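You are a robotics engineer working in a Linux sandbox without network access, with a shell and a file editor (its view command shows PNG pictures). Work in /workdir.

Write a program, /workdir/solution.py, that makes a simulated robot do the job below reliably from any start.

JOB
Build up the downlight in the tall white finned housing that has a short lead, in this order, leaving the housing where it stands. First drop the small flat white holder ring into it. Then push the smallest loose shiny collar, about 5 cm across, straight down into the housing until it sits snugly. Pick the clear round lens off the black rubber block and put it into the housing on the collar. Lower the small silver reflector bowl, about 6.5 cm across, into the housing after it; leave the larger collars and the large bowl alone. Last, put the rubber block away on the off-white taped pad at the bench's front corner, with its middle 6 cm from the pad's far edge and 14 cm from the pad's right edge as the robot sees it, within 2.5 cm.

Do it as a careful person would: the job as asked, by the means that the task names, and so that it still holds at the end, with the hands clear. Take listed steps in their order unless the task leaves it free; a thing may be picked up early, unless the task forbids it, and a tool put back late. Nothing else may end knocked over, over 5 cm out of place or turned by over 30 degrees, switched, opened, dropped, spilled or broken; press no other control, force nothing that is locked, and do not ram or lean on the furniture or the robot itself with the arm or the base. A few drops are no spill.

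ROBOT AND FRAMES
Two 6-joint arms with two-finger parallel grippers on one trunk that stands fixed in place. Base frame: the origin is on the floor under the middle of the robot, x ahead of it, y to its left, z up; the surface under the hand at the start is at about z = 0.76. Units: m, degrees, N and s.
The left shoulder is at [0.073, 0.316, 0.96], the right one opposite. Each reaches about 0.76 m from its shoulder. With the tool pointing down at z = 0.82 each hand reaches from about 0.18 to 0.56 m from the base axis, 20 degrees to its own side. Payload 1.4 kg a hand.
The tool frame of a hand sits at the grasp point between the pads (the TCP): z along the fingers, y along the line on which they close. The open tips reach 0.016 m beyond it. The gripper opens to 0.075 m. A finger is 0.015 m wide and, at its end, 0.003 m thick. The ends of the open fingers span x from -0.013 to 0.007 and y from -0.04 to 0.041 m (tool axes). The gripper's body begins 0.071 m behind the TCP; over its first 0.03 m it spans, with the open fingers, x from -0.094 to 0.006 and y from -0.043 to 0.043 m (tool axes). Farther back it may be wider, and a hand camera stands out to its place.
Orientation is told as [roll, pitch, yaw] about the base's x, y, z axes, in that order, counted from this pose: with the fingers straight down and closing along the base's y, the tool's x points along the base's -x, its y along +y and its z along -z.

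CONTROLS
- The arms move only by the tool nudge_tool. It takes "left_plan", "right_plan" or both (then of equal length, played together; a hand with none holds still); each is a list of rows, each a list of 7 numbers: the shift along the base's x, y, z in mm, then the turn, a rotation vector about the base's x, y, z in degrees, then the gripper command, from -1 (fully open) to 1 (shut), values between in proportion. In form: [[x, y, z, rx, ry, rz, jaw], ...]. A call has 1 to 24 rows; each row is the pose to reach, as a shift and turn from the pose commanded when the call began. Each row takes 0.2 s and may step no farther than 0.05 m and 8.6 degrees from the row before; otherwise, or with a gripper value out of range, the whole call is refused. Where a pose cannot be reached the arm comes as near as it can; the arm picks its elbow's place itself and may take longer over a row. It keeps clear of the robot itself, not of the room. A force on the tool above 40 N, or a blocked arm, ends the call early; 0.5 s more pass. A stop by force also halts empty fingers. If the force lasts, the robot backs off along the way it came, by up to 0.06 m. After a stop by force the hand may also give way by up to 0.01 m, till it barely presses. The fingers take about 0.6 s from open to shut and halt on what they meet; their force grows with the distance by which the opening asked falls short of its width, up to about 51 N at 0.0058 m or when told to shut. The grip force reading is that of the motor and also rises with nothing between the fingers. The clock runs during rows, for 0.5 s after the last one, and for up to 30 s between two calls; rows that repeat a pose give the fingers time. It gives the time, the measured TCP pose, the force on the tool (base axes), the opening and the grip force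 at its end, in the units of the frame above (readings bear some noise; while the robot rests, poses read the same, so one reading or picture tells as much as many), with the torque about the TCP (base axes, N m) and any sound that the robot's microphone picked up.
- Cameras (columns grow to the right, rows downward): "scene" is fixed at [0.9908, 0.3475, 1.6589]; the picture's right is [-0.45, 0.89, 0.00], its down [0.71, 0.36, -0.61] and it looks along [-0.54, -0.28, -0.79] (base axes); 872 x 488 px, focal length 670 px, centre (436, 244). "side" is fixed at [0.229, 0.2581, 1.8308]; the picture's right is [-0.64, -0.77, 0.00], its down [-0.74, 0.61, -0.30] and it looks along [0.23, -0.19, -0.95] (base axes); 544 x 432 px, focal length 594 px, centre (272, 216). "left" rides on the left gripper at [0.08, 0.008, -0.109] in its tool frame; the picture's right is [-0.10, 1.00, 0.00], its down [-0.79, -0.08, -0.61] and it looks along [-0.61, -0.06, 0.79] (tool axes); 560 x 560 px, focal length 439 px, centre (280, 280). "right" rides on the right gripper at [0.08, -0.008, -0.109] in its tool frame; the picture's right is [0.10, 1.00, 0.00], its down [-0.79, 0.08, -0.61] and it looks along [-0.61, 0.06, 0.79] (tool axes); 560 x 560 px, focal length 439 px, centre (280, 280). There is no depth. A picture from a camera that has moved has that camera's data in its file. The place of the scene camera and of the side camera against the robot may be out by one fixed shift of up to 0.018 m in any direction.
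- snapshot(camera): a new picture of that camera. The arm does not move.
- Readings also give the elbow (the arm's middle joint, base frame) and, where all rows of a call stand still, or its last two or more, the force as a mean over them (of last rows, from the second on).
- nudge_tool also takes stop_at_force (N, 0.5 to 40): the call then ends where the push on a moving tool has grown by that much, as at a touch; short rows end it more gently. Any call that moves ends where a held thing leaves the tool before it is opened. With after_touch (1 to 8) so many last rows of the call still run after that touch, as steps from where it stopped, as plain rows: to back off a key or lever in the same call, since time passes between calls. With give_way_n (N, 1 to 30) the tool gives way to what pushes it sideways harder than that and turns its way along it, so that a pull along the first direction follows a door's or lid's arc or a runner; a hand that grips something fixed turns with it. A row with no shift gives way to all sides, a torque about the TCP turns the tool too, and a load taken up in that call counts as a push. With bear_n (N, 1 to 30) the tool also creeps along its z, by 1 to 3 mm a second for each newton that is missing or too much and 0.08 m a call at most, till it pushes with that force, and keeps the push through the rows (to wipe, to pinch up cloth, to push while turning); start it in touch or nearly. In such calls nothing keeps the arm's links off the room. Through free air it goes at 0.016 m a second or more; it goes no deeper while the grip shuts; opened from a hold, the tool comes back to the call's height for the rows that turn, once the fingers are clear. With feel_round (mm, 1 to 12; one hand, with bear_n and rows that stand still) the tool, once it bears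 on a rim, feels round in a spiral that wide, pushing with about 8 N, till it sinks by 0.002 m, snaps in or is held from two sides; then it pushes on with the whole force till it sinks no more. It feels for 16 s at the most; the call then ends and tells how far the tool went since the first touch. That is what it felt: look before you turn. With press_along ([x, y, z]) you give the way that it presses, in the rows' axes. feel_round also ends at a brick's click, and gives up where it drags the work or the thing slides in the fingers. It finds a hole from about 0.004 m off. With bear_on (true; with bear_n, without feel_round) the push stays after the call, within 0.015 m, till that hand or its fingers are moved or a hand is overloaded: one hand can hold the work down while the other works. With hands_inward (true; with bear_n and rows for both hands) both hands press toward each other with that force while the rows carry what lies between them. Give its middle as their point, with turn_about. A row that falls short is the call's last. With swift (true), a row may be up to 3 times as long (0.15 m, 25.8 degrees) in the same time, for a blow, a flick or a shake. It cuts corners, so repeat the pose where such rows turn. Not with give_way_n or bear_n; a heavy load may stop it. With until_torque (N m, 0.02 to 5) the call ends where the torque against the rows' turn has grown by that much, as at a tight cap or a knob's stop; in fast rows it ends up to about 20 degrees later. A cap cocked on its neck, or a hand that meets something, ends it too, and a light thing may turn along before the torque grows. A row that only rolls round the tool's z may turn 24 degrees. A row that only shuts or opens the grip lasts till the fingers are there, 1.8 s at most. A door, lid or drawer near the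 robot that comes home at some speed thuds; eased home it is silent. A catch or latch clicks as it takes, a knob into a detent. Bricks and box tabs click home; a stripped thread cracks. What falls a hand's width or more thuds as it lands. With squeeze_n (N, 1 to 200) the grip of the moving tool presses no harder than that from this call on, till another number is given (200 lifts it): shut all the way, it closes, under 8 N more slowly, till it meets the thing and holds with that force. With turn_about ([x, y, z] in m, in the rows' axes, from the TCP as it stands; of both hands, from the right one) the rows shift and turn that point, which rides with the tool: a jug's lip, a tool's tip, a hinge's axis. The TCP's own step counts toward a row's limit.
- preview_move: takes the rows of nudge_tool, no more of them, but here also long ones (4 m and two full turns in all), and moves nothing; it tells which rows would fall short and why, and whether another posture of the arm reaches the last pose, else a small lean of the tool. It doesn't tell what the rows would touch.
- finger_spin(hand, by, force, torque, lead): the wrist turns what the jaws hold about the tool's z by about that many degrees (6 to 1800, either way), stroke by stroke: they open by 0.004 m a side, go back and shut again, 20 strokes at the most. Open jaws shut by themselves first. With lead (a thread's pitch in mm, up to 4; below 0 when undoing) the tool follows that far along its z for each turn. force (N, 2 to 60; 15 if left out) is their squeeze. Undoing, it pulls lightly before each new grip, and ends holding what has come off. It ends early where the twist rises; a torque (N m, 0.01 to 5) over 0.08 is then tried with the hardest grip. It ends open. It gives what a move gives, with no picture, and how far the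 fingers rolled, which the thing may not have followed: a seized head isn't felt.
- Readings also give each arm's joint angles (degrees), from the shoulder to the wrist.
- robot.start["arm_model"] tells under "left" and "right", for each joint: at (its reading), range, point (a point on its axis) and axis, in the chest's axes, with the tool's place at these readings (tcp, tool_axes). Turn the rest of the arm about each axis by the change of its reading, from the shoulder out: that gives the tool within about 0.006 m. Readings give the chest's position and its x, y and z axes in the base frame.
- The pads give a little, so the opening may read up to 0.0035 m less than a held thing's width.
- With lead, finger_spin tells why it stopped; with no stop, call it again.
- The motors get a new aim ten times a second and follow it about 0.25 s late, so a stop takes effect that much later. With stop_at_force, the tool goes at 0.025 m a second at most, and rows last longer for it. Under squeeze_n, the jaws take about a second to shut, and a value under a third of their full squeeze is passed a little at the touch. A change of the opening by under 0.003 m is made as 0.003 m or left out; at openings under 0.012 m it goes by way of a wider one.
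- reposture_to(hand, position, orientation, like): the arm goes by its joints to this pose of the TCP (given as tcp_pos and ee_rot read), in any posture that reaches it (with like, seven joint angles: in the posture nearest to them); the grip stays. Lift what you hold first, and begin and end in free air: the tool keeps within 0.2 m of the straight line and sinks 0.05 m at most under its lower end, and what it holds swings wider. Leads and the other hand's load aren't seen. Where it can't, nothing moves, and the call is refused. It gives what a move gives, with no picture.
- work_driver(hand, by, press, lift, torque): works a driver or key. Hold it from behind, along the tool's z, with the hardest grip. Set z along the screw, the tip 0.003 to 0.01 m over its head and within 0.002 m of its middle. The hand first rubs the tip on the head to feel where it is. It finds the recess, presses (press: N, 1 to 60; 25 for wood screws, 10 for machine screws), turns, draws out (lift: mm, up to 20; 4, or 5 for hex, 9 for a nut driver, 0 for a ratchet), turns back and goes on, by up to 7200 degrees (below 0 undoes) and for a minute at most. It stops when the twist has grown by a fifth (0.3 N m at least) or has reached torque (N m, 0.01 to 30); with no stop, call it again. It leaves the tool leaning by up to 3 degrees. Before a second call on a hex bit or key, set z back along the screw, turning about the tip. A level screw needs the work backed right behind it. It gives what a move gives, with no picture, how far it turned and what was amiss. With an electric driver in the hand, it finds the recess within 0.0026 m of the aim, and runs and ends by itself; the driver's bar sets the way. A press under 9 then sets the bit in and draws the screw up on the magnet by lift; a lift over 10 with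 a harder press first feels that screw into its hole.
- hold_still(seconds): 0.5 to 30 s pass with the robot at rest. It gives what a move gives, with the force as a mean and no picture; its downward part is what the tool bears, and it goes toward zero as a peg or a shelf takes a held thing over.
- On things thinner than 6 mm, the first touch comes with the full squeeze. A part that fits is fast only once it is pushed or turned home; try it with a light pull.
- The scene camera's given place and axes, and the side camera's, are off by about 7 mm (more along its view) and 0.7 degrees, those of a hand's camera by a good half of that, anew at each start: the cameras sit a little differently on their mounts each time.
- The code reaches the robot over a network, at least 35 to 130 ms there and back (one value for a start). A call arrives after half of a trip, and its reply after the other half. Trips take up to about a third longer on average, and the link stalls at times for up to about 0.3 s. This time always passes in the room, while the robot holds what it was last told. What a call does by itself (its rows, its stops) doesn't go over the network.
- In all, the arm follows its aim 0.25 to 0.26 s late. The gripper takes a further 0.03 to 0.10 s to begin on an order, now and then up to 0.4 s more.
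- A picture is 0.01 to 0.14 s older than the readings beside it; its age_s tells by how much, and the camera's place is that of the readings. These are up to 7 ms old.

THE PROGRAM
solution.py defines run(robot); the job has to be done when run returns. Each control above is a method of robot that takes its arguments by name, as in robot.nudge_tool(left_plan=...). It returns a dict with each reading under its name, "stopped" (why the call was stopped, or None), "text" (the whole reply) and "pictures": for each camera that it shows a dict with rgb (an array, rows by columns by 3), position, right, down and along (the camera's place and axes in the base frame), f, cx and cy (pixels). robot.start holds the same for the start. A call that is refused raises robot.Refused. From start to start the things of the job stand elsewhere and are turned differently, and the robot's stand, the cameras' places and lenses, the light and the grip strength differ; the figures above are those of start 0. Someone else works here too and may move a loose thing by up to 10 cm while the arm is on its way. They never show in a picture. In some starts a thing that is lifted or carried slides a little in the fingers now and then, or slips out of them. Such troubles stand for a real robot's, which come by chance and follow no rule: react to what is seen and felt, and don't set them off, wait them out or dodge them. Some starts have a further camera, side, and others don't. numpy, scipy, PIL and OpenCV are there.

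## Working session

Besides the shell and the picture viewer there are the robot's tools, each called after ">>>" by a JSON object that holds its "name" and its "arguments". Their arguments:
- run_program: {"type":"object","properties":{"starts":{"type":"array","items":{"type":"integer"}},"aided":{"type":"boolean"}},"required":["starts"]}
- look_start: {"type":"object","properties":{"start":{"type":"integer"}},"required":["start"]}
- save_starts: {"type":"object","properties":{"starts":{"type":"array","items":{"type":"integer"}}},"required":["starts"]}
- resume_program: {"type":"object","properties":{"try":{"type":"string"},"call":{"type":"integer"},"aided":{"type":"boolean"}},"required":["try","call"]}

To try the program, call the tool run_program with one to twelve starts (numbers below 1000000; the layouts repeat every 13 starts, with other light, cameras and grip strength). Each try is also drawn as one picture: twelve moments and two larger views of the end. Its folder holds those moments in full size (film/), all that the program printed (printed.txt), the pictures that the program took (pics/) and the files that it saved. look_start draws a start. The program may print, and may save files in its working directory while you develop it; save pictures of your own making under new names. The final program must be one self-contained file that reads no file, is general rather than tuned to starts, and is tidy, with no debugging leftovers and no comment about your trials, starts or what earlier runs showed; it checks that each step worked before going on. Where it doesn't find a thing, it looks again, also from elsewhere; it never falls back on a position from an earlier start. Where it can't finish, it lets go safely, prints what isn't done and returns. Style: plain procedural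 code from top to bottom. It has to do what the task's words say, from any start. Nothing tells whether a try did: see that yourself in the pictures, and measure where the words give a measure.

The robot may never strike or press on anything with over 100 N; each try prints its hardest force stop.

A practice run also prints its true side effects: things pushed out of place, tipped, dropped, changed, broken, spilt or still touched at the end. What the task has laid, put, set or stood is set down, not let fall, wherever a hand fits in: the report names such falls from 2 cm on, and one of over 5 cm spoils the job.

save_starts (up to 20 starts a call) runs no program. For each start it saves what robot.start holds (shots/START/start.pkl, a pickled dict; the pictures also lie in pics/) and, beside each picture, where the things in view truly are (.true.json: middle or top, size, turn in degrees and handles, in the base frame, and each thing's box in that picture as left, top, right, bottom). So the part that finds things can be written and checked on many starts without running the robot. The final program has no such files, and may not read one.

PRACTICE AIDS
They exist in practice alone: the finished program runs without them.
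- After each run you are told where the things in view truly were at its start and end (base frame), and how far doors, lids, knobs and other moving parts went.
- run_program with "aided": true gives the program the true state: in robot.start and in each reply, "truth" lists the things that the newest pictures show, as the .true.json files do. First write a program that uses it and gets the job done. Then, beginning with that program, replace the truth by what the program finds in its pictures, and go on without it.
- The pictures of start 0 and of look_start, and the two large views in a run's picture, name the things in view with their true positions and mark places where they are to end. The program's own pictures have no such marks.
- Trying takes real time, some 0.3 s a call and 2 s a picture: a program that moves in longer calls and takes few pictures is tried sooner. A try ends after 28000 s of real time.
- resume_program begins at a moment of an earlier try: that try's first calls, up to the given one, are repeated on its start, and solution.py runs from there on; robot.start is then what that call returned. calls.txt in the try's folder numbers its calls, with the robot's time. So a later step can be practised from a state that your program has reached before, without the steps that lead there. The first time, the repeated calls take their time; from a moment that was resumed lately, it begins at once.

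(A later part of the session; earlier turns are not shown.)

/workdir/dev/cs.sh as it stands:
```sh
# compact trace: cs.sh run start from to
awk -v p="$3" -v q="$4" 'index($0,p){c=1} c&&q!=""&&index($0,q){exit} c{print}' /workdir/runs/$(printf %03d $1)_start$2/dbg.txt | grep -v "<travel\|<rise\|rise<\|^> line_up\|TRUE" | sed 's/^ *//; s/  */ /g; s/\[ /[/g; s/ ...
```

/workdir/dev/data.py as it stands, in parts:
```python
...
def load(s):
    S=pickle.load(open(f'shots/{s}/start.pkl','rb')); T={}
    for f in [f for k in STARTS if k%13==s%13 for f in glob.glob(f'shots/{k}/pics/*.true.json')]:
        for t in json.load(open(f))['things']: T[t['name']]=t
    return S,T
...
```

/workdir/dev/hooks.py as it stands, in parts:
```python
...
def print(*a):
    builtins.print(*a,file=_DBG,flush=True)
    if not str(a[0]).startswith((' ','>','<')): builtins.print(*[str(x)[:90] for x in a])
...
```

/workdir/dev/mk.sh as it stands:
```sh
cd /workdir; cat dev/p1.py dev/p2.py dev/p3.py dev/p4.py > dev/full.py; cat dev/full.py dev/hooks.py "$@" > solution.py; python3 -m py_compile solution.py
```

```bash
cd /workdir; grep -v "line_up\|see_load\|confirm\|<travel\|<rise" runs/049_start32/dbg.txt | sed -n '/sink_close/,$p' | sed 's/^ *//; s/  */ /g; s/\[ /[/g; s/ gap [^ ]*//' | cut -c1-150 | head -90
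```

```text
> sink_close [] t=136.9 call=36
. 37 trim<sink_close tip [589.4 5.6 856. ] F [-3.5 1.7 0.2] H [593 11 794] t0 ref-H [0 -1] bot 822 t11
. 38 trim<sink_close tip [586.7 9. 852.7] F [3.9 -2. 0.8] H [593 11 794] t0 ref-H [-3 2] bot 819 t9
. 39 trim<sink_close tip [585.8 7.6 839.1] F [-7.8 3.6 0.9] H [593 11 794] t0 ref-H [-3 2] bot 807 t9
. 40 move<sink_close tip [589.4 6.7 831.8] F [-7.8 4.4 -0.9] H [593 11 794] t0 ref-H [-1 0] bot 807 t0
. 41 trim<sink_close tip [589.7 6.6 826.4] F [-1.7 0.5 1. ] H [593 11 794] t0 ref-H [-1 0] bot 801 t0
> touch_down [np.float64(0.814005352524701)] t=141.2 call=41
. 42 trim<touch_down tip [589.9 6.7 823.6] F [-7.2 3.8 -1.2] H [593 11 794] t0 ref-H [-1 0] bot 798 t0
. 43 trim<touch_down tip [589.8 6.4 821.1] F [-9.9 4.8 -0.2] H [593 11 794] t0 ref-H [0 0] bot 796 t1
. 44 trim<touch_down tip [589.9 6.2 820.6] F [-7.6 3.5 1.1] H [593 11 794] t0 ref-H [0 0] bot 795 t1
. 45 trim<touch_down tip [590. 6.5 820.4] F [-8.7 4.1 2.3] H [593 11 794] t0 ref-H [0 0] bot 795 t1
. 46 touch_down<g tip [588.3 7.2 821.6] F [5.4 -3.4 1.8] H [591 12 794] t0 ref-H [0 0] bot 795 t1
< tip [588.3 7.2 821.6] F [5.4 -3.4 1.8] None
. 47 move<_run tip [589.4 7. 875.9] F [6.6 -3.2 0.9] H [593 18 794] t0 ref-H [-1 -6] bot 849 t0
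> sink_close [] t=151.9 call=59
. 60 trim<sink_close tip [589.5 15.6 855.9] F [-0.6 0.4 2.5] H [593 18 794] t0 ref-H [0 1] bot 820 t13
. 61 trim<sink_close tip [586.2 16.9 853. ] F [-0.1 0.3 1.5] H [593 18 794] t0 ref-H [-3 2] bot 818 t12
. 62 trim<sink_close tip [586.1 16.8 840.3] F [-3.6 1.4 2.3] H [593 18 794] t0 ref-H [-4 2] bot 806 t11
. 63 move<sink_close tip [590. 14.4 834.8] F [-13.2 7.1 0. ] H [593 18 794] t0 ref-H [0 0] bot 809 t1
. 64 trim<sink_close tip [591.3 15.6 825.8] F [-10.9 4. 1. ] H [593 18 794] t0 ref-H [0 1] bot 801 t0
> touch_down [np.float64(0.8162874889843602)] t=156.3 call=64
. 65 trim<touch_down tip [591.2 15.5 824.7] F [-4.6 1.4 1.2] H [593 18 794] t0 ref-H [0 1] bot 799 t0
. 66 trim<touch_down tip [591.4 15.2 823.6] F [-3.1 1.3 1.7] H [593 18 794] t0 ref-H [0 1] bot 798 t0
. 67 trim<touch_down tip [590.9 15.2 822.1] F [-12.8 4.6 0.5] H [593 18 794] t0 ref-H [0 1] bot 797 t0
. 68 trim<touch_down tip [590.9 15.1 821.5] F [-6.7 2.8 0.5] H [593 18 794] t0 ref-H [0 1] bot 796 t0
. 69 trim<touch_down tip [591. 14.9 820.7] F [-5.2 2.6 3. ] H [593 18 794] t0 ref-H [0 1] bot 796 t0
. 70 touch_down<g tip [590.7 13.9 822.2] F [4.7 -2.3 0.6] H [593 18 794] t0 ref-H [0 1] bot 796 t1
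< tip [590.7 13.9 822.2] F [4.7 -2.3 0.6] None
. 71 move<_run tip [591.6 15.1 869.7] F [-3.6 2.6 -1.3] H [593 18 794] t0 ref-H [1 1] bot 843 t0
> sink_close [] t=163.9 call=75
. 76 trim<sink_close tip [587.4 12.2 854.3] F [-3.6 1.4 1.7] H [593 18 794] t0 ref-H [-1 0] bot 820 t11
. 77 trim<sink_close tip [584.6 13.1 850.9] F [1.4 -0.8 1.2] H [593 18 794] t0 ref-H [-4 1] bot 817 t10
. 78 trim<sink_close tip [584.6 12.6 841.2] F [-0.8 1.1 1.3] H [593 18 794] t0 ref-H [-4 1] bot 808 t10
. 79 move<sink_close tip [589.1 12.3 832.7] F [-9.5 5. -0.8] H [592 18 794] t0 ref-H [0 -1] bot 807 t1
. 80 trim<sink_close tip [589.1 12.6 824.8] F [-5.6 2.9 0.7] H [592 18 794] t0 ref-H [0 -1] bot 799 t0
> touch_down [np.float64(0.8149037621902214)] t=168.2 call=80
. 81 trim<touch_down tip [589.3 12.4 823.6] F [-4.3 1.4 0.6] H [592 18 794] t0 ref-H [0 -1] bot 798 t0
. 82 trim<touch_down tip [589.4 12.6 823. ] F [-4.1 1.6 1.1] H [592 18 794] t0 ref-H [0 -1] bot 797 t0
. 83 trim<touch_down tip [589.6 12.7 820.9] F [-9.8 5.1 0.4] H [592 18 794] t0 ref-H [0 -1] bot 795 t0
. 84 trim<touch_down tip [589.7 12.7 820.8] F [-8.4 3.6 1.8] H [592 18 794] t0 ref-H [0 -1] bot 795 t0
. 85 trim<touch_down tip [589.8 13. 820.5] F [-12.3 6.7 2.4] H [592 18 794] t0 ref-H [0 -1] bot 795 t0
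. 86 touch_down<g tip [590.1 12.5 821.8] F [2.2 -1.4 1.5] H [592 18 794] t0 ref-H [0 -1] bot 795 t0
< tip [590.1 12.5 821.8] F [2.2 -1.4 1.5] None
. 87 move<_run tip [589. 14. 866.6] F [-1.6 0.6 -3.6] H [587 20 794] t0 ref-H [4 -2] bot 839 t1
> sink_close [] t=177.5 call=94
. 95 trim<sink_close tip [582.5 13.7 858.7] F [-1.1 1.3 2.3] H [587 20 794] t0 ref-H [0 0] bot 823 t13
. 96 trim<sink_close tip [578.3 15.7 853.4] F [0.4 0.9 0.5] H [587 21 794] t0 ref-H [-4 1] bot 819 t11
. 97 trim<sink_close tip [578.9 15.3 840.7] F [2.1 -0.5 1. ] H [587 21 794] t0 ref-H [-4 1] bot 806 t11
. 98 move<sink_close tip [583.7 15.2 833.9] F [-3.4 1.4 -0.4] H [587 20 794] t0 ref-H [-1 0] bot 808 t0
. 99 trim<sink_close tip [583.8 14.7 827.2] F [-3.6 0.9 1.5] H [587 20 794] t0 ref-H [-1 0] bot 801 t0
> touch_down [np.float64(0.8164793554958902)] t=181.8 call=99
. 100 trim<touch_down tip [583.7 14.7 825.8] F [-4.2 2.4 0.4] H [587 20 794] t0 ref-H [-1 0] bot 800 t0
. 101 trim<touch_down tip [583.9 14.9 824.4] F [-5. 3.6 0.7] H [587 20 794] t0 ref-H [-1 0] bot 798 t0
. 102 trim<touch_down tip [583.8 14.9 823. ] F [-6.9 4.3 0.6] H [587 20 794] t0 ref-H [-1 0] bot 797 t0
. 103 trim<touch_down tip [583.9 14.9 822.2] F [-5.3 2.2 1.3] H [587 20 794] t0 ref-H [-1 0] bot 796 t0
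. 104 trim<touch_down tip [584.2 15.1 821. ] F [-4.6 1.6 1.8] H [587 20 794] t0 ref-H [0 0] bot 795 t0
. 105 trim<touch_down tip [584.1 14.9 820.9] F [-7.8 3.6 1.9] H [587 20 794] t0 ref-H [0 0] bot 795 t0
. 106 trim<touch_down tip [584.1 14.8 820.8] F [-6.1 2.9 2.6] H [587 20 794] t0 ref-H [0 0] bot 795 t0
. 107 touch_down<g tip [584.1 14.9 821.7] F [-2.1 0.6 1.4] H [586 20 794] t0 ref-H [0 0] bot 795 t0
< tip [584.1 14.9 821.7] F [-2.1 0.6 1.4] None
. 108 move<_run tip [581.9 15.7 866.2] F [-5.5 2.7 -1.9] H [584 22 794] t0 ref-H [0 -1] bot 838 t1
> sink_close [] t=192.7 call=115
. 116 trim<sink_close tip [580.8 13.9 859.3] F [1.6 -0.8 1.8] H [584 22 794] t0 ref-H [1 -1] bot 823 t13
. 117 trim<sink_close tip [575. 17.2 852.6] F [-2.1 1.4 0.6] H [583 22 794] t1 ref-H [-4 2] bot 818 t11
. 118 trim<sink_close tip [575.7 16.5 841.3] F [-6.3 3.7 1.8] H [584 22 794] t0 ref-H [-4 1] bot 807 t11
. 119 move<sink_close tip [580.9 16.2 834.4] F [-9.9 4.7 0.6] H [584 22 794] t0 ref-H [-1 -1] bot 807 t1
. 120 trim<sink_close tip [581.1 15. 826.9] F [-3.9 1.3 1.9] H [583 22 794] t0 ref-H [0 -1] bot 800 t1
> touch_down [np.float64(0.8166212293524611)] t=197.0 call=120
. 121 trim<touch_down tip [581.1 15.3 825.3] F [-2.2 0.8 2.4] H [583 22 794] t0 ref-H [0 -1] bot 799 t1
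. 122 trim<touch_down tip [581.1 15.5 823. ] F [-6.1 2.8 1.3] H [583 22 794] t0 ref-H [0 -1] bot 796 t1
. 123 trim<touch_down tip [581.2 15.5 822.7] F [-3.5 2.3 1.2] H [583 22 794] t0 ref-H [0 -1] bot 796 t1
. 124 trim<touch_down tip [581.4 15.7 821.9] F [-2.1 1.2 2. ] H [583 22 794] t0 ref-H [1 -1] bot 795 t1
. 125 touch_down<g tip [582. 16.3 822.8] F [1.5 -0.8 -0.7] H [583 22 794] t0 ref-H [1 -1] bot 795 t1
< tip [582. 16.3 822.8] F [1.5 -0.8 -0.7] None
. 126 move<_run tip [579.8 16.6 867.4] F [-2.2 1. -3.6] H [584 22 794] t0 ref-H [-2 0] bot 839 t2
> sink_close [] t=207.6 call=138
. 139 trim<sink_close tip [579.6 16.4 856.5] F [-5.1 2.4 1.1] H [584 22 794] t0 ref-H [0 1] bot 822 t11
. 140 trim<sink_close tip [576.7 17.5 852.4] F [-5. 2.7 -0.3] H [584 22 794] t0 ref-H [-3 2] bot 818 t10
. 141 trim<sink_close tip [577.4 17.8 840.9] F [0.4 -0.3 2.2] H [584 22 794] t0 ref-H [-3 2] bot 807 t9
. 142 move<sink_close tip [581.3 16.2 835. ] F [-8.7 4.9 -0.5] H [584 22 794] t0 ref-H [-1 -1] bot 808 t0
. 143 trim<sink_close tip [581.7 16. 825.6] F [-6.8 2.5 0.5] H [584 22 794] t0 ref-H [-1 -1] bot 799 t1
> touch_down [np.float64(0.8163642861237083)] t=211.9 call=143
. 144 trim<touch_down tip [581.6 16. 824.7] F [-3.6 1.7 0.6] H [584 22 794] t0 ref-H [0 -1] bot 798 t1
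. 145 trim<touch_down tip [581.7 16.2 823.7] F [-2.3 0.8 0.7] H [584 22 794] t0 ref-H [0 -1] bot 797 t1
. 146 trim<touch_down tip [581.9 16.5 822.1] F [-7.6 3.2 1. ] H [584 22 794] t0 ref-H [0 0] bot 795 t1
. 147 trim<touch_down tip [582. 16.5 821.9] F [-5.9 2.9 0.8] H [584 22 794] t0 ref-H [0 0] bot 795 t1
. 148 trim<touch_down tip [582.1 16.3 821.8] F [-8.1 3.4 2. ] H [584 22 794] t0 ref-H [0 0] bot 795 t1
. 149 touch_down<g tip [582. 16. 822.8] F [2.3 -0.8 1.4] H [584 22 794] t0 ref-H [0 0] bot 795 t1
< tip [582. 16. 822.8] F [2.3 -0.8 1.4] None
release reflector top [579.1 17. 832.2] off [-2.9 1. 9.3]
```

```bash
cd /workdir; sh dev/mk.sh; cat dev/sm.sh
```

```text
# one line a start: how each part came to lie
for d in /workdir/runs/$(printf %03d $1)_start*; do echo "$(basename $d) $(for p in ring collar lens reflector; do grep -A6 "release $p" $d/dbg.txt | grep -B3 -m1 'XXXX' ; grep -B1 -A3 "release $p" $d/dbg.txt | grep -o "TRUE \[('$p[^)]*), ('housing', [^]]*\]" | tail -2 | python3 -c "
import sys,re
o=[]
for l in sys.stdin:
    n=[float(x) for x in re.findall(r'-?\d+\.?\d*',l)]
    o.append('(%.0f,%.0f z%.0f t%d)'%((n[0]-n[6])*1e3,(n[1]-n[7])*1e3,n[4]*1e3,n[3]))
print('$p'[:3],'>'.join(o),end=' ')"; done) pokes $(grep -c '> sink_close' $d/dbg.txt)"; done
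```

>>> {"name": "run_program", "arguments": {"starts": [29,30,31,34,35,36], "aided": true}}

```text
start 29: the program ran to its end; ended at 220 s after 263 calls; force stops 0; side effects: none; picture: runs/050_start29/film.png
truly, at the start (base frame, m): holder ring middle [0.587, 0.343, 0.762], turned 147.0 degrees; downlight housing middle [0.467, 0.103, 0.794], turned -89.0 degrees; reflector collar middle [0.36, 0.04, 0.774], turned -90.0 degrees; first housing mouth top [0.467, 0.103, 0.775], turned -81.0 degrees; lens middle [0.34, 0.14, 0.785], turned -90.0 degrees; reflector middle [0.38, 0.24, 0.776], turned -90.0 degrees; rubber block middle [0.34, 0.14, 0.772], turned -90.0 degrees; taped work pad top [0.334, -0.182, 0.762], turned -90.0 degrees; right driver bit middle [0.325, -0.305, 0.917], turned to -0.0 degrees (shut 0.0, open 360.0); tape roll middle [0.449, -0.368, 0.786], turned -90.0 degrees; right torque collar middle [0.325, -0.305, 0.971], turned to 60.0 degrees (shut 0.0, open 200.0); right start lever middle [0.338, -0.326, 1.057], turned to -0.0 degrees (shut 0.0, open 4.0); LED test bulb middle [0.367, -0.501, 0.69], turned 0.0 degrees; rail light plug middle [0.504, -0.511, 0.701], turned 180.0 degrees; electric screwdriver middle [0.326, -0.305, 1.085], turned -60.0 degrees; tissue paper middle [0.264, -0.215, 0.762], its own corners [[0.224, -0.196, 0.762], [0.245, -0.255, 0.762], [0.303, -0.233, 0.762], [0.282, -0.175, 0.762]], 100% lying open
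truly, at the end (base frame, m): holder ring middle [0.469, 0.1, 0.778], turned 130.0 degrees; downlight housing middle [0.467, 0.102, 0.794], turned -88.0 degrees; reflector collar middle [0.47, 0.101, 0.79], turned -73.0 degrees; first housing mouth top [0.467, 0.102, 0.775], turned -80.0 degrees; lens middle [0.47, 0.1, 0.805], turned -119.0 degrees; reflector middle [0.467, 0.102, 0.812], turned -106.0 degrees; rubber block middle [0.409, -0.199, 0.774], turned -149.0 degrees; taped work pad top [0.334, -0.182, 0.762], turned -90.0 degrees; right driver bit middle [0.325, -0.305, 0.917], turned to -0.0 degrees (shut 0.0, open 360.0); tape roll middle [0.449, -0.368, 0.786], turned -90.0 degrees; right torque collar middle [0.325, -0.305, 0.971], turned to 60.0 degrees (shut 0.0, open 200.0); right start lever middle [0.338, -0.326, 1.057], turned to -0.0 degrees (shut 0.0, open 4.0); LED test bulb middle [0.367, -0.501, 0.69], turned 0.0 degrees; rail light plug middle [0.504, -0.511, 0.701], turned 180.0 degrees; electric screwdriver middle [0.326, -0.305, 1.085], turned -60.0 degrees; tissue paper middle [0.264, -0.215, 0.762], its own corners [[0.224, -0.196, 0.762], [0.245, -0.255, 0.762], [0.303, -0.233, 0.762], [0.282, -0.175, 0.762]], 100% lying open
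truly, parts that move: right driver bit turns from 0 (shut) to 360 (open) degrees: -0 at the start, -0 to -0 on the way, -0 at the end; right torque collar turns from 0 (shut) to 200 (open) degrees: 60 at the start, 60 to 60 on the way, 60 at the end; right start lever turns from 0 (shut) to 4 (open) degrees: -0 at the start, -0 to -0 on the way, -0 at the end
ring: stopped (left hand): the held thing left the tool; the commanded pose is now the mea
ring: stopped (left hand): the held thing left the tool; the commanded pose is now the mea
done
calls 263 pics 79 real 231 s cpu 19

start 30: the program ran to its end; ended at 208 s after 226 calls; force stops 0; side effects: none; picture: runs/050_start30/film.png
truly, at the start (base frame, m): holder ring middle [0.552, 0.354, 0.762], turned -3.0 degrees; downlight housing middle [0.626, 0.158, 0.794], turned -125.0 degrees; reflector collar middle [0.41, 0.04, 0.774], turned -90.0 degrees; first housing mouth top [0.626, 0.158, 0.775], turned -117.0 degrees; lens middle [0.39, 0.14, 0.785], turned -90.0 degrees; reflector middle [0.43, 0.24, 0.776], turned -90.0 degrees; rubber block middle [0.39, 0.14, 0.772], turned -90.0 degrees; taped work pad top [0.384, -0.182, 0.762], turned -90.0 degrees; right torque collar middle [0.375, -0.305, 0.971], turned to 60.0 degrees (shut 0.0, open 200.0); electric screwdriver middle [0.376, -0.305, 1.085], turned -60.0 degrees; right driver bit middle [0.374, -0.305, 0.917], turned to -0.0 degrees (shut 0.0, open 360.0); tissue paper middle [0.314, -0.215, 0.762], its own corners [[0.274, -0.196, 0.762], [0.295, -0.255, 0.762], [0.353, -0.233, 0.762], [0.332, -0.175, 0.762]], 100% lying open; right start lever middle [0.388, -0.326, 1.057], turned to -0.0 degrees (shut 0.0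, open 4.0); tissue paper middle [0.36, 0.356, 0.762], its own corners [[0.351, 0.353, 0.764], [0.356, 0.347, 0.76], [0.369, 0.358, 0.76], [0.363, 0.365, 0.76]], 100% lying open; large reflector collar middle [0.418, 0.702, 0.78], turned -22.0 degrees; small downlight housing middle [0.541, -0.169, 0.783], turned -90.0 degrees
truly, at the end (base frame, m): downlight housing middle [0.626, 0.158, 0.794], turned -125.0 degrees; reflector collar middle [0.624, 0.159, 0.79], turned -62.0 degrees; first housing mouth top [0.626, 0.158, 0.775], turned -117.0 degrees; lens middle [0.627, 0.159, 0.805], turned -106.0 degrees; reflector middle [0.626, 0.158, 0.812], turned -95.0 degrees; rubber block middle [0.457, -0.205, 0.774], turned -145.0 degrees; taped work pad top [0.384, -0.182, 0.762], turned -90.0 degrees; electric screwdriver middle [0.376, -0.305, 1.085], turned -60.0 degrees; right start lever middle [0.388, -0.326, 1.057], turned to -0.0 degrees (shut 0.0, open 4.0); right torque collar middle [0.375, -0.305, 0.971], turned to 60.0 degrees (shut 0.0, open 200.0); right driver bit middle [0.374, -0.305, 0.917], turned to -0.0 degrees (shut 0.0, open 360.0); tissue paper middle [0.36, 0.356, 0.762], its own corners [[0.351, 0.353, 0.764], [0.356, 0.347, 0.76], [0.369, 0.358, 0.76], [0.363, 0.365, 0.76]], 100% lying open; tissue paper middle [0.314, -0.215, 0.762], its own corners [[0.274, -0.196, 0.762], [0.295, -0.255, 0.762], [0.353, -0.233, 0.762], [0.332, -0.175, 0.762]], 100% lying open
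truly, parts that move: right torque collar turns from 0 (shut) to 200 (open) degrees: 60 at the start, 60 to 60 on the way, 60 at the end; right driver bit turns from 0 (shut) to 360 (open) degrees: -0 at the start, -0 to -0 on the way, -0 at the end; right start lever turns from 0 (shut) to 4 (open) degrees: -0 at the start, -0 to -0 on the way, -0 at the end
done
calls 226 pics 70 real 213 s cpu 16

start 31: the program ran to its end; ended at 197 s after 220 calls; force stops 0; side effects: none; picture: runs/050_start31/film.png
truly, at the start (base frame, m): holder ring middle [0.516, 0.435, 0.762], turned -82.0 degrees; downlight housing middle [0.598, 0.131, 0.794], turned -64.0 degrees; reflector collar middle [0.41, 0.09, 0.774], turned -90.0 degrees; first housing mouth top [0.598, 0.131, 0.775], turned -56.0 degrees; lens middle [0.39, 0.19, 0.785], turned -90.0 degrees; reflector middle [0.43, 0.29, 0.776], turned -90.0 degrees; rubber block middle [0.39, 0.19, 0.772], turned -90.0 degrees; taped work pad top [0.384, -0.132, 0.762], turned -90.0 degrees; right driver bit middle [0.375, -0.255, 0.917], turned to -0.0 degrees (shut 0.0, open 360.0); right torque collar middle [0.375, -0.255, 0.971], turned to 60.0 degrees (shut 0.0, open 200.0); tape roll middle [0.499, -0.318, 0.786], turned -90.0 degrees; LED test bulb middle [0.417, -0.451, 0.69], turned 0.0 degrees; right start lever middle [0.388, -0.276, 1.057], turned to -0.0 degrees (shut 0.0, open 4.0); rail light plug middle [0.554, -0.461, 0.701], turned 180.0 degrees; electric screwdriver middle [0.376, -0.255, 1.085], turned -60.0 degrees; tissue paper middle [0.314, -0.165, 0.762], its own corners [[0.274, -0.146, 0.762], [0.295, -0.205, 0.762], [0.353, -0.183, 0.762], [0.332, -0.125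, 0.762]], 100% lying open
truly, at the end (base frame, m): holder ring middle [0.6, 0.131, 0.778], turned -116.0 degrees; downlight housing middle [0.598, 0.131, 0.794], turned -64.0 degrees; reflector collar middle [0.601, 0.133, 0.79], turned -77.0 degrees; first housing mouth top [0.598, 0.131, 0.775], turned -56.0 degrees; lens middle [0.601, 0.133, 0.805], turned -106.0 degrees; reflector middle [0.598, 0.131, 0.812], turned -105.0 degrees; rubber block middle [0.457, -0.149, 0.774], turned -138.0 degrees; taped work pad top [0.384, -0.132, 0.762], turned -90.0 degrees; right driver bit middle [0.375, -0.255, 0.917], turned to -0.0 degrees (shut 0.0, open 360.0); right torque collar middle [0.375, -0.255, 0.971], turned to 60.0 degrees (shut 0.0, open 200.0); tape roll middle [0.499, -0.318, 0.786], turned -90.0 degrees; LED test bulb middle [0.417, -0.451, 0.69], turned 0.0 degrees; right start lever middle [0.388, -0.276, 1.057], turned to -0.0 degrees (shut 0.0, open 4.0); rail light plug middle [0.554, -0.461, 0.701], turned 180.0 degrees; electric screwdriver middle [0.376, -0.255, 1.085], turned -60.0 degrees; tissue paper middle [0.314, -0.165, 0.762], its own corners [[0.274, -0.146, 0.762], [0.295, -0.205, 0.762], [0.353, -0.183, 0.762], [0.332, -0.125, 0.762]], 100% lying open
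truly, parts that move: right driver bit turns from 0 (shut) to 360 (open) degrees: -0 at the start, -0 to -0 on the way, -0 at the end; right torque collar turns from 0 (shut) to 200 (open) degrees: 60 at the start, 60 to 60 on the way, 60 at the end; right start lever turns from 0 (shut) to 4 (open) degrees: -0 at the start, -0 to -0 on the way, -0 at the end
done
calls 220 pics 66 real 207 s cpu 15

start 34: the program ran to its end; ended at 196 s after 237 calls; force stops 0; side effects: none; picture: runs/050_start34/film.png
truly, at the start (base frame, m): holder ring middle [0.593, 0.202, 0.762], turned 20.0 degrees; downlight housing middle [0.572, 0.058, 0.794], turned 121.0 degrees; reflector collar middle [0.41, -0.01, 0.774], turned -90.0 degrees; first housing mouth top [0.572, 0.058, 0.775], turned 129.0 degrees; lens middle [0.39, 0.09, 0.785], turned -90.0 degrees; reflector middle [0.43, 0.19, 0.776], turned -90.0 degrees; rubber block middle [0.39, 0.09, 0.772], turned -90.0 degrees; taped work pad top [0.384, -0.232, 0.762], turned -90.0 degrees; right torque collar middle [0.375, -0.355, 0.971], turned to 60.0 degrees (shut 0.0, open 200.0); electric screwdriver middle [0.376, -0.355, 1.085], turned -60.0 degrees; right driver bit middle [0.374, -0.355, 0.917], turned to -0.0 degrees (shut 0.0, open 360.0); tissue paper middle [0.314, -0.265, 0.762], its own corners [[0.274, -0.246, 0.762], [0.295, -0.305, 0.762], [0.353, -0.283, 0.762], [0.332, -0.225, 0.762]], 100% lying open; right start lever middle [0.388, -0.376, 1.057], turned to -0.0 degrees (shut 0.0, open 4.0); tissue paper middle [0.36, 0.306, 0.762], its own corners [[0.351, 0.303, 0.764], [0.356, 0.297, 0.76], [0.369, 0.308, 0.76], [0.363, 0.315, 0.76]], 100% lying open; large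 reflector collar middle [0.418, 0.652, 0.78], turned -22.0 degrees; small downlight housing middle [0.541, -0.219, 0.783], turned -90.0 degrees
truly, at the end (base frame, m): holder ring middle [0.572, 0.058, 0.778], turned 10.0 degrees; downlight housing middle [0.571, 0.058, 0.794], turned 121.0 degrees; reflector collar middle [0.574, 0.057, 0.79], turned -70.0 degrees; first housing mouth top [0.571, 0.058, 0.775], turned 129.0 degrees; lens middle [0.574, 0.057, 0.805], turned -117.0 degrees; reflector middle [0.571, 0.058, 0.812], turned -98.0 degrees; rubber block middle [0.448, -0.25, 0.774], turned -85.0 degrees; taped work pad top [0.384, -0.232, 0.762], turned -90.0 degrees; electric screwdriver middle [0.376, -0.355, 1.085], turned -60.0 degrees; right start lever middle [0.388, -0.376, 1.057], turned to -0.0 degrees (shut 0.0, open 4.0); right torque collar middle [0.375, -0.355, 0.971], turned to 60.0 degrees (shut 0.0, open 200.0); right driver bit middle [0.374, -0.355, 0.917], turned to -0.0 degrees (shut 0.0, open 360.0); tissue paper middle [0.314, -0.265, 0.762], its own corners [[0.274, -0.246, 0.762], [0.295, -0.305, 0.762], [0.353, -0.283, 0.762], [0.332, -0.225, 0.762]], 100% lying open; tissue paper middle [0.36, 0.306, 0.762], its own corners [[0.351, 0.303, 0.764], [0.356, 0.297, 0.76], [0.369, 0.308, 0.76], [0.363, 0.315, 0.76]], 100% lying open
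truly, parts that move: right torque collar turns from 0 (shut) to 200 (open) degrees: 60 at the start, 60 to 60 on the way, 60 at the end; right driver bit turns from 0 (shut) to 360 (open) degrees: -0 at the start, -0 to -0 on the way, -0 at the end; right start lever turns from 0 (shut) to 4 (open) degrees: -0 at the start, -0 to -0 on the way, -0 at the end
done
calls 237 pics 72 real 213 s cpu 15

start 35: the program ran to its end; ended at 194 s after 226 calls; force stops 0; side effects: none; picture: runs/050_start35/film.png
truly, at the start (base frame, m): holder ring middle [0.62, 0.364, 0.762], turned 21.0 degrees; downlight housing middle [0.62, 0.203, 0.794], turned -34.0 degrees; reflector collar middle [0.41, 0.09, 0.774], turned -90.0 degrees; first housing mouth top [0.62, 0.203, 0.775], turned -26.0 degrees; lens middle [0.39, 0.19, 0.785], turned -90.0 degrees; reflector middle [0.43, 0.29, 0.776], turned -90.0 degrees; rubber block middle [0.39, 0.19, 0.772], turned -90.0 degrees; taped work pad top [0.384, -0.132, 0.762], turned -90.0 degrees; right driver bit middle [0.375, -0.255, 0.917], turned to -0.0 degrees (shut 0.0, open 360.0); right torque collar middle [0.375, -0.255, 0.971], turned to 60.0 degrees (shut 0.0, open 200.0); tape roll middle [0.499, -0.318, 0.786], turned -90.0 degrees; LED test bulb middle [0.417, -0.451, 0.69], turned 0.0 degrees; rail light plug middle [0.554, -0.461, 0.701], turned 180.0 degrees; electric screwdriver middle [0.376, -0.255, 1.085], turned -60.0 degrees; tissue paper middle [0.314, -0.165, 0.762], its own corners [[0.274, -0.146, 0.762], [0.295, -0.205, 0.762], [0.353, -0.183, 0.762], [0.332, -0.125, 0.762]], 100% lying open; test lamp switch middle [0.61, -0.469, 0.703], turned to -11.0 degrees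 (shut -11.0, open 11.0)
truly, at the end (base frame, m): holder ring middle [0.621, 0.203, 0.778], turned -1.0 degrees; downlight housing middle [0.619, 0.203, 0.794], turned -35.0 degrees; reflector collar middle [0.622, 0.203, 0.79], turned -68.0 degrees; first housing mouth top [0.619, 0.203, 0.775], turned -27.0 degrees; lens middle [0.621, 0.203, 0.805], turned -99.0 degrees; reflector middle [0.62, 0.203, 0.812], turned -98.0 degrees; rubber block middle [0.453, -0.142, 0.774], turned -138.0 degrees; taped work pad top [0.384, -0.132, 0.762], turned -90.0 degrees; right driver bit middle [0.375, -0.255, 0.917], turned to -0.0 degrees (shut 0.0, open 360.0); right torque collar middle [0.375, -0.255, 0.971], turned to 60.0 degrees (shut 0.0, open 200.0); tape roll middle [0.499, -0.318, 0.786], turned -90.0 degrees; LED test bulb middle [0.417, -0.451, 0.69], turned 0.0 degrees; rail light plug middle [0.554, -0.461, 0.701], turned 180.0 degrees; electric screwdriver middle [0.376, -0.255, 1.085], turned -60.0 degrees; tissue paper middle [0.314, -0.165, 0.762], its own corners [[0.274, -0.146, 0.762], [0.295, -0.205, 0.762], [0.353, -0.183, 0.762], [0.332, -0.125, 0.762]], 100% lying open; test lamp switch middle [0.61, -0.469, 0.703], turned to -11.0 degrees (shut -11.0, open 11.0)
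truly, parts that move: right driver bit turns from 0 (shut) to 360 (open) degrees: -0 at the start, -0 to -0 on the way, -0 at the end; right torque collar turns from 0 (shut) to 200 (open) degrees: 60 at the start, 60 to 60 on the way, 60 at the end; test lamp switch turns from -11 (shut) to 11 (open) degrees: -11 at the start, -11 to -11 on the way, -11 at the end
done
calls 226 pics 70 real 211 s cpu 15

start 36: the program ran to its end; ended at 224 s after 262 calls; force stops 0; side effects: none; picture: runs/050_start36/film.png
truly, at the start (base frame, m): holder ring middle [0.58, 0.275, 0.762], turned 167.0 degrees; downlight housing middle [0.516, 0.05, 0.794], turned 4.0 degrees; reflector collar middle [0.41, -0.01, 0.774], turned -90.0 degrees; first housing mouth top [0.516, 0.05, 0.775], turned 12.0 degrees; lens middle [0.39, 0.09, 0.785], turned -90.0 degrees; reflector middle [0.43, 0.19, 0.776], turned -90.0 degrees; rubber block middle [0.39, 0.09, 0.772], turned -90.0 degrees; taped work pad top [0.384, -0.232, 0.762], turned -90.0 degrees; right torque collar middle [0.375, -0.355, 0.971], turned to 60.0 degrees (shut 0.0, open 200.0); electric screwdriver middle [0.376, -0.355, 1.085], turned -60.0 degrees; right driver bit middle [0.374, -0.355, 0.917], turned to -0.0 degrees (shut 0.0, open 360.0); tissue paper middle [0.314, -0.265, 0.762], its own corners [[0.274, -0.246, 0.762], [0.295, -0.305, 0.762], [0.353, -0.283, 0.762], [0.332, -0.225, 0.762]], 100% lying open; tissue paper middle [0.36, 0.306, 0.762], its own corners [[0.351, 0.303, 0.764], [0.356, 0.297, 0.76], [0.369, 0.308, 0.76], [0.363, 0.315, 0.76]], 100% lying open; right start lever middle [0.388, -0.376, 1.057], turned to -0.0 degrees (shut 0.0, open 4.0); large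 reflector collar middle [0.418, 0.652, 0.78], turned -22.0 degrees; lead connector middle [0.502, -0.036, 0.763], turned -27.0 degrees
truly, at the end (base frame, m): holder ring middle [0.517, 0.049, 0.778], turned 139.0 degrees; downlight housing middle [0.516, 0.05, 0.794], turned 4.0 degrees; reflector collar middle [0.516, 0.048, 0.79], turned -119.0 degrees; first housing mouth top [0.516, 0.05, 0.775], turned 12.0 degrees; lens middle [0.52, 0.048, 0.805], turned -117.0 degrees; reflector middle [0.516, 0.05, 0.812], turned -101.0 degrees; rubber block middle [0.457, -0.254, 0.774], turned -85.0 degrees; taped work pad top [0.384, -0.232, 0.762], turned -90.0 degrees; electric screwdriver middle [0.376, -0.355, 1.085], turned -60.0 degrees; right start lever middle [0.388, -0.376, 1.057], turned to -0.0 degrees (shut 0.0, open 4.0); right torque collar middle [0.375, -0.355, 0.971], turned to 60.0 degrees (shut 0.0, open 200.0); right driver bit middle [0.374, -0.355, 0.917], turned to -0.0 degrees (shut 0.0, open 360.0); tissue paper middle [0.314, -0.265, 0.762], its own corners [[0.274, -0.246, 0.762], [0.295, -0.305, 0.762], [0.353, -0.283, 0.762], [0.332, -0.225, 0.762]], 100% lying open; tissue paper middle [0.36, 0.306, 0.762], its own corners [[0.351, 0.303, 0.764], [0.356, 0.297, 0.76], [0.369, 0.308, 0.76], [0.363, 0.315, 0.76]], 100% lying open
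truly, parts that move: right torque collar turns from 0 (shut) to 200 (open) degrees: 60 at the start, 60 to 60 on the way, 60 at the end; right driver bit turns from 0 (shut) to 360 (open) degrees: -0 at the start, -0 to -0 on the way, -0 at the end; right start lever turns from 0 (shut) to 4 (open) degrees: -0 at the start, -0 to -0 on the way, -0 at the end; first housing left screw turns from 1800 (shut) to 0 (open) degrees: -0 at the start, -0 to -0 on the way, -0 at the end
ring: the fingers missed the ring
done
calls 262 pics 83 real 238 s cpu 18
```

```bash
cd /workdir; sh dev/sm.sh 50; grep -c STOPPED runs/050*/dbg.txt; grep -h "SOUND" runs/050*/dbg.txt | sort | uniq -c; python3 - <<'E'
import json,glob
f=sorted(glob.glob('/workdir/shots/0/**/*.true.json',recursive=True))
print(f)
for x in json.load(open(f[-1])) if isinstance(json.load(open(f[-1])),list) else json.load(open(f[-1]))['things']:
    if any(k in x['name'] for k in ('housing','collar','ring','lens','reflector','pad')) and 'torque' not in x['name']: print({k:v for k,v in x.items() if k!='box'})
E
ls runs/050_start29; ls runs | tail -60 | tr '\n' ' '
```

```text
050_start29 rin (3,-2 z802 t4)>(3,-2 z776 t0) col (4,-2 z807 t1)>(4,-1 z776 t0) len (4,-2 z804 t0)>(4,-2 z804 t0) ref (0,0 z794 t2)>(0,0 z794 t2)  pokes 1
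050_start30 rin (1,0 z800 t2)>(1,0 z776 t0) col (-2,1 z811 t0)>(-2,1 z776 t0) len (1,1 z812 t1)>(1,1 z804 t0) ref (0,0 z797 t1)>(0,0 z795 t0)  pokes 1
050_start31 rin (0,0 z801 t3)>(2,0 z776 t0) col (2,1 z811 t1)>(3,2 z776 t0) len (3,2 z806 t1)>(2,2 z804 t0) ref (0,0 z795 t1)>(0,0 z795 t1)  pokes 1
050_start34 rin (1,0 z802 t1)>(1,1 z776 t0) col (2,0 z811 t2)>(2,0 z776 t0) len (2,1 z806 t1)>(2,1 z804 t0) ref (0,0 z795 t2)>(0,0 z795 t2)  pokes 2
050_start35 rin (2,0 z800 t1)>(2,0 z776 t0) col (2,-1 z806 t1)>(2,0 z776 t0) len (1,0 z804 t0)>(2,0 z804 t0) ref (1,0 z795 t1)>(1,0 z795 t1)  pokes 1
050_start36 rin (0,0 z797 t3)>(1,-1 z776 t0) col (-1,-1 z813 t2)>(0,-2 z776 t0) len (4,-2 z805 t1)>(4,-3 z804 t4) ref (0,0 z796 t0)>(0,0 z796 t0)  pokes 1
runs/050_start29/dbg.txt:2
runs/050_start30/dbg.txt:0
runs/050_start31/dbg.txt:0
runs/050_start34/dbg.txt:0
runs/050_start35/dbg.txt:0
runs/050_start36/dbg.txt:0
      1   SOUND heard: thud
['/workdir/shots/0/pics/000_left.true.json', '/workdir/shots/0/pics/000_right.true.json', '/workdir/shots/0/pics/000_scene.true.json', '/workdir/shots/0/pics/000_side.true.json']
{'name': 'holder ring', 'centre': [0.568, 0.358, 0.762], 'size': [0.038, 0.036, 0.003], 'yaw': 149.0, 'tilt': 0, 'foot_top_z': [0.76, 0.763]}
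{'name': 'downlight housing', 'centre': [0.655, 0.204, 0.794], 'size': [0.093, 0.093, 0.068], 'yaw': -23.0, 'tilt': 0, 'foot_top_z': [0.76, 0.828]}
{'name': 'reflector collar', 'centre': [0.46, 0.14, 0.774], 'size': [0.053, 0.053, 0.028], 'yaw': -90.0, 'tilt': 0, 'foot_top_z': [0.76, 0.788]}
{'name': 'first housing mouth', 'top': [0.655, 0.204, 0.775], 'size': [0.071, 0.071], 'yaw': -15.0}
{'name': 'lens', 'centre': [0.44, 0.24, 0.785], 'size': [0.045, 0.045, 0.003], 'yaw': -90.0, 'tilt': 0, 'foot_top_z': [0.784, 0.787]}
{'name': 'reflector', 'centre': [0.48, 0.34, 0.776], 'size': [0.069, 0.066, 0.033], 'yaw': -90.0, 'tilt': 0, 'foot_top_z': [0.76, 0.793]}
{'name': 'taped work pad', 'top': [0.434, -0.082, 0.762], 'size': [0.288, 0.24], 'yaw': -90.0}
calls.txt
dbg.txt
film
film.png
log.pkl
pics
printed.txt
solution.py
026_start7 027_start3 028_start0 028_start10 028_start3 028_start6 028_start8 028_start9 029_start3 029_start7 030_start10 030_start3 030_start7 031_start13 031_start14 031_start19 031_start21 031_start23 031_start25 032_start3 033_start23 034_start23 035_start15 035_start16 035_start17 035_start18 035_start20 035_start22 035_start24 035_start26 036_start20 037_start20 038_start20 039_start15 040_start17 041_start17 042_start24 043_start16 043_start17 043_start20 043_start24 043_start27 043_start28 044_start20 045_start20 046_start17 046_start27 046_start28 046_start32 046_start33 046_start39 047_start32 048_start32 049_start32 050_start29 050_start30 050_start31 050_start34 050_start35 050_start36 
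```

View /workdir/runs/050_start29/film.png

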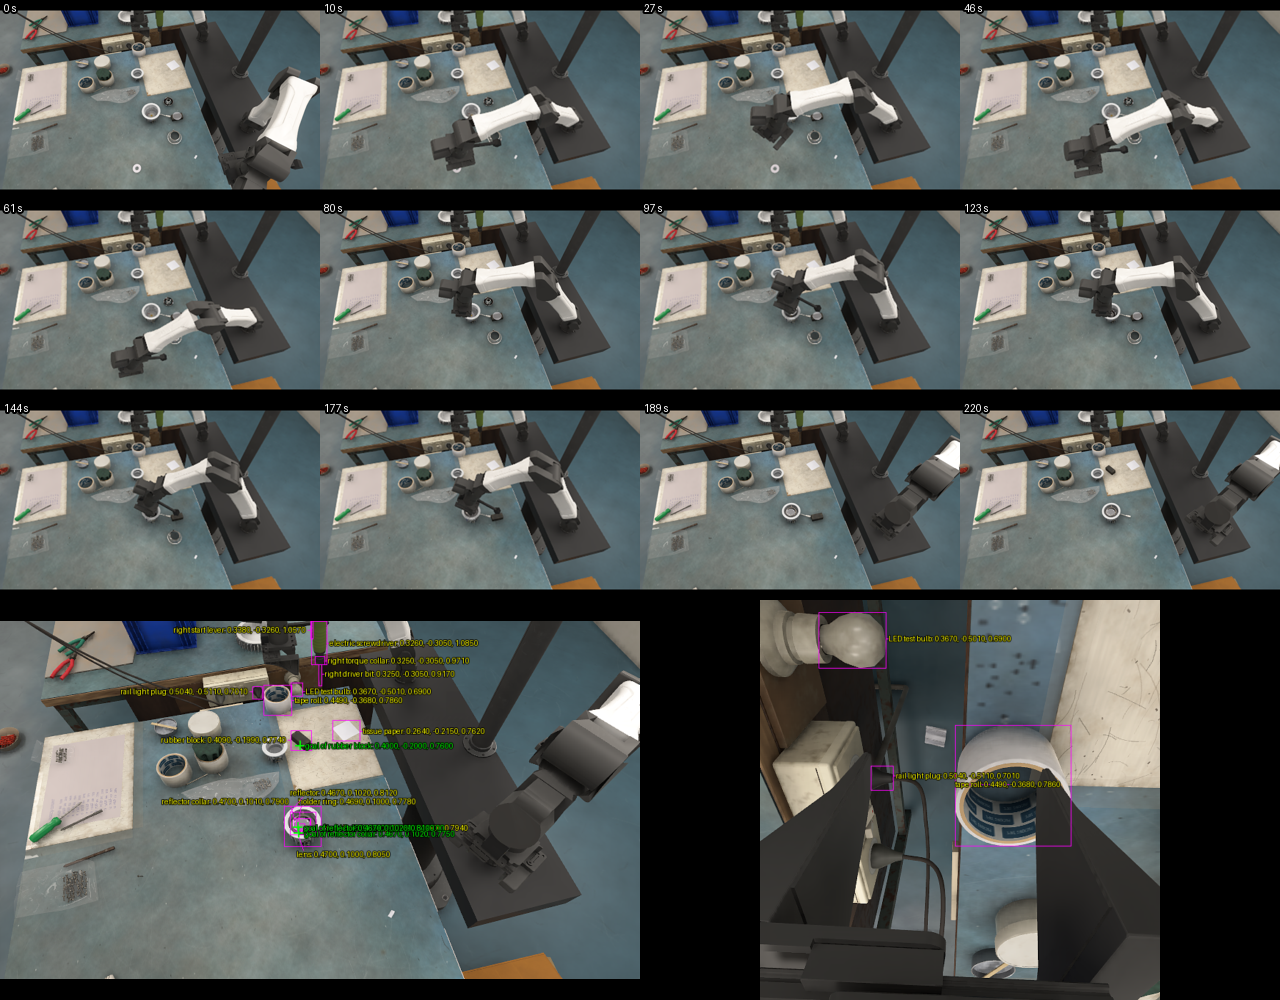

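```bash
cd /workdir; grep -n "bear_n\|push_down" dev/e*.py dev/x*.py | cut -c1-220; grep -l -i "click" runs/*/printed.txt runs/*/dbg.txt 2>/dev/null; grep -h "  bear" runs/*/dbg.txt runs/*/printed.txt 2>/dev/null | cut -c1-260 | head -20; W=150 sh dev/cs.sh 50 29 "> press_collar" "> look_inside"
```

```text
dev/x9.py:8:        reach_in(arm,site,np.zeros(3),.024); push_down(arm,4); t0=tip_pose(arm)[0]; c0=_R['T'][NM['collar']]['centre'][1]; n=0
dev/x9.py:15:    for f in (5,11,17,23): push_down(arm,f)
dev/x9.py:17:    arm['reply']=robot.nudge_tool(left_plan=[[0,0,0,0,0,0,1]]*12,bear_n=30,press_along=[0,0,-1]); P('bear',st(),arm['reply']['stopped'],[l[:100] for l in arm['reply']['text'].split('\n') if not l.startswith(
  bear [0.5835, 0.0073, 0.8258] [-5.4, 2.6, 12.9] None
  bear [0.6619, 0.2013, 0.8237] [-5.4, -0.2, 14.6] None []
  bear [0.68, 0.1993, 0.814] [6.8, -0.8, 1.9] stopped in row 5 (left hand): the force on the tool passed its limit at 46 N (the readings are from after the stop); the commanded pose is now the measured one ['stops so far: 1, the hardest at 46 N', 'stopped in r
  bear [0.6077, -0.0073, 0.817] [-4.8, 3.4, 9.5] None []
  bear [0.6108, -0.0079, 0.82] [-0.1, -0.2, 1.9] stopped in row 19 (left hand): the arm was blocked (hand on something outside); the commanded pose is now the measured one ['stops so far: 1', 'stopped in row 19 (left hand): the arm was blocked (hand on somethi
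  bear [0.5121, 0.0493, 0.8181] [-4.7, 2.4, 23.8] None []
> press_collar [] t=109.5 call=128
. 129 gap>0.0 tip [515.1 92. 918.9] 0.0/19 col-H [4 -1] bot 776 t0
. 130 travel<reach_in tip [488.5 95.7 894. ] 0.0/19 col-H [4 -1] bot 776 t0
[39] rim [464. 94.6 834.7] d [-0.7 -1.3 -0.5] tilt [0. 0.] q 0.97
. 134 move<reach_in tip [468.4 94.8 817.1] 0.0/19 col-H [4 -1] bot 776 t0
[40] rim [464.2 95.4 834.9] d [0.1 0.8 0.2] tilt [0. -0.] q 0.94
. 136 trim<settle tip [469.5 95. 814.2] 0.0/19 col-H [4 -1] bot 776 t0
. 137 press_collar<g tip [465.8 97.1 809. ] 0.0/20 col-H [4 -1] bot 776 t0
. 138 press_collar<g tip [464.8 96.9 807.3] 0.0/19 col-H [4 -1] bot 776 t0
. 139 press_collar<g tip [463. 98. 804.9] 0.0/19 col-H [4 -1] bot 776 t0
. 140 press_collar<g tip [466.4 97.2 810.1] 0.0/19 col-H [4 -1] bot 776 t0
< tip [466.4 97.1 851.1] gap 0.0 None
```

```bash
cd /workdir; cat dev/x9.py | cut -c1-400; for d in $(grep -l "^bear" runs/*/printed.txt); do echo $d; cut -c1-300 $d | head -12; done; for d in $(grep -l "  bear" runs/*/dbg.txt); do echo $d; grep -B2 -A3 "  bear" $d | cut -c1-200 | head -8; done | head -60
```

```text
def _run(robot):
    arm,site=_resumed(robot,[.516,.05,.827]); _R['part']='collar'; P=builtins.print
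    def st():
        t=_R['T'][NM['collar']]; return 'F %s col %s t%s yaw %s H %s'%(reading(arm,'wrist_force'),t['centre'],t['tilt'],t['yaw'],_R['T'][NM['housing']]['centre'][:2])
    rise(arm); set_gap(arm,.06); look_at(arm,site['places']['housing']); see_rim(arm,site,bench_view(arm),.035)
    def drag(y):
        reach_in(arm,site,np.zeros(3),.024); push_down(arm,4); t0=tip_pose(arm)[0]; c0=_R['T'][NM['collar']]['centre'][1]; n=0
        for n in range(14):
            trim(arm,np.array([0,y,0]))
            if abs(tip_pose(arm)[0][1]-t0[1])>.0045: break
        P('drag',n+1,(tip_pose(arm)[0]-t0)*1e3,st()); relax(arm); rise(arm,.845)
    drag(.003); drag(-.003)
    reach_in(arm,site,np.zeros(3),.024)
    for f in (5,11,17,23): push_down(arm,f)
    P('pushed',st()); relax(arm)
    arm['reply']=robot.nudge_tool(left_plan=[[0,0,0,0,0,0,1]]*12,bear_n=30,press_along=[0,0,-1]); P('bear',st(),arm['reply']['stopped'],[l[:100] for l in arm['reply']['text'].split('\n') if not l.startswith(('left','right','chest','time','truth'))][:4])
    relax(arm); rise(arm,.845)
    drag(.003); drag(-.003)
runs/034_start23/printed.txt
drag 8 [1.2 4.5 0.3] F [ 0.  -1.6  3.9] col [0.516, 0.05, 0.79] t0 yaw -78.0 H [0.516, 0.05]
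drag 10 [-2.1 -7.5 -0.4] F [-8.8  7.9  4.6] col [0.516, 0.05, 0.79] t0 yaw -78.0 H [0.516, 0.05]
pushed F [-3.1  1.3 24.4] col [0.516, 0.05, 0.79] t0 yaw -78.0 H [0.516, 0.05]
bear F [-4.7  2.4 23.8] col [0.517, 0.05, 0.79] t0 yaw -78.0 H [0.516, 0.05] None []
drag 7 [-5.3 16.4 -6.7] F [-1.1 -0.7  3.6] col [0.516, 0.05, 0.79] t0 yaw -78.0 H [0.516, 0.05]
drag 9 [-2.  -4.5 -0.4] F [-0.1  2.   6.7] col [0.517, 0.05, 0.79] t0 yaw -78.0 H [0.516, 0.05]
calls 114 pics 14 real 104 s cpu 2
runs/020_start6/dbg.txt
> press_collar [] t=74.5 call=83
   [23] confirm housing [585.3   7.3 837.1] d [-4.6  3.3 -0. ] tilt [-0. -0.]  q 0.97 err [-1.7 -6.7  9.1]
  bear [0.5835, 0.0073, 0.8258] [-5.4, 2.6, 12.9] None
<  tip [580.7   8.8 846.7] gap 0.0 F [-4.5  2.8 -2.8] 
> lies_in_housing ['collar'] t=89.3 call=92
   [24] lies_in_housing housing [577.2  15.7 823.3] d [ -8.1   8.3 -13.8] tilt [1.3 2.8]  q 0.94 err [-9.8  1.7 -4.7]
runs/021_start0/dbg.txt
      . 120 press_collar tip [655.6 203.1 817.4] F [-2.9 -0.2  0.3] gap 0.0/17  H [655 204 794] t0 col-H [1 1] bot 776 t4
      . 121 settle tip [654.4 204.  811.7] F [-1.5 -0.2  2.2] gap 0.0/17  H [655 204 794] t0 col-H [1 1] bot 776 t4
  bear [0.6619, 0.2013, 0.8237] [-5.4, -0.2, 14.6] None []
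  STOPPED nudge_tool stopped in row 5 (left hand): the force on the tool passed its limit at 46 N (the readings are from after the stop); the commanded pose is now the measured one 
  bear [0.68, 0.1993, 0.814] [6.8, -0.8, 1.9] stopped in row 5 (left hand): the force on the tool passed its limit at 46 N (the readings are from after the stop); the commanded pose is now the measure
<  tip [685.9 198.7 798.3] gap 0.0 F [ 6.8 -0.8  1.9] 
      . 124 put_in tip [648.4 205.6 847.3] F [ 6.3 -1.5 -1.6] gap 0.0/0  H [659 204 794] t0 col-H [-5  2] bot 776 t4
> lies_in_housing ['collar'] t=111.6 call=124
runs/021_start6/dbg.txt
      . 99 press_collar tip [592.1   4.1 816.9] F [ 0.  -1.2  2.2] gap 0.0/20  H [593  11 794] t0 col-H [ 4 -1] bot 775 t4
      . 100 settle tip [590.    2.9 814.7] F [ 5.2 -3.1  4.2] gap 0.0/20  H [593  11 794] t0 col-H [ 4 -1] bot 775 t4
  bear [0.6077, -0.0073, 0.817] [-4.8, 3.4, 9.5] None []
  STOPPED nudge_tool stopped in row 19 (left hand): the arm was blocked (hand on something outside); the commanded pose is now the measured one 
  bear [0.6108, -0.0079, 0.82] [-0.1, -0.2, 1.9] stopped in row 19 (left hand): the arm was blocked (hand on something outside); the commanded pose is now the measured one ['stops so far: 1', 'stopped
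<  tip [615.9 -10.6 804.3] gap 0.0 F [-0.1 -0.2  1.9] 
      . 103 put_in tip [589.    5.  850.2] F [ 5.9 -2.8 -1. ] gap 0.0/21  H [596  10 794] t0 col-H [1 0] bot 775 t4
> lies_in_housing ['collar'] t=105.5 call=103
runs/034_start23/dbg.txt
      . 64 _run<run tip [507.7  51.5 798. ] F [-3.1  1.3 24.4] gap 0.0/0  H [516  50 794] t0 col-H [0 0] bot 776 t0
      . 65 _run<run tip [513.6  49.8 804.7] F [-2.3  2.3  3.2] gap 0.0/0  H [516  50 794] t0 col-H [0 0] bot 776 t0
  bear [0.5121, 0.0493, 0.8181] [-4.7, 2.4, 23.8] None []
      . 67 _run<run tip [513.4  48.4 805. ] F [ 5.1 -2.8  1.4] gap 0.0/0  H [516  50 794] t0 col-H [1 0] bot 776 t0
      . 68 move<rise tip [511.4  50.  840.8] F [ 3.  -1.4 -2.8] gap 0.0/0  H [516  50 794] t0 col-H [1 0] bot 776 t0
      . 69 gap>0.0 tip [511.9  50.  841.2] F [ 0.9  1.2 -2.8] gap 0.0/0  H [516  50 794] t0 col-H [1 0] bot 776 t0
```

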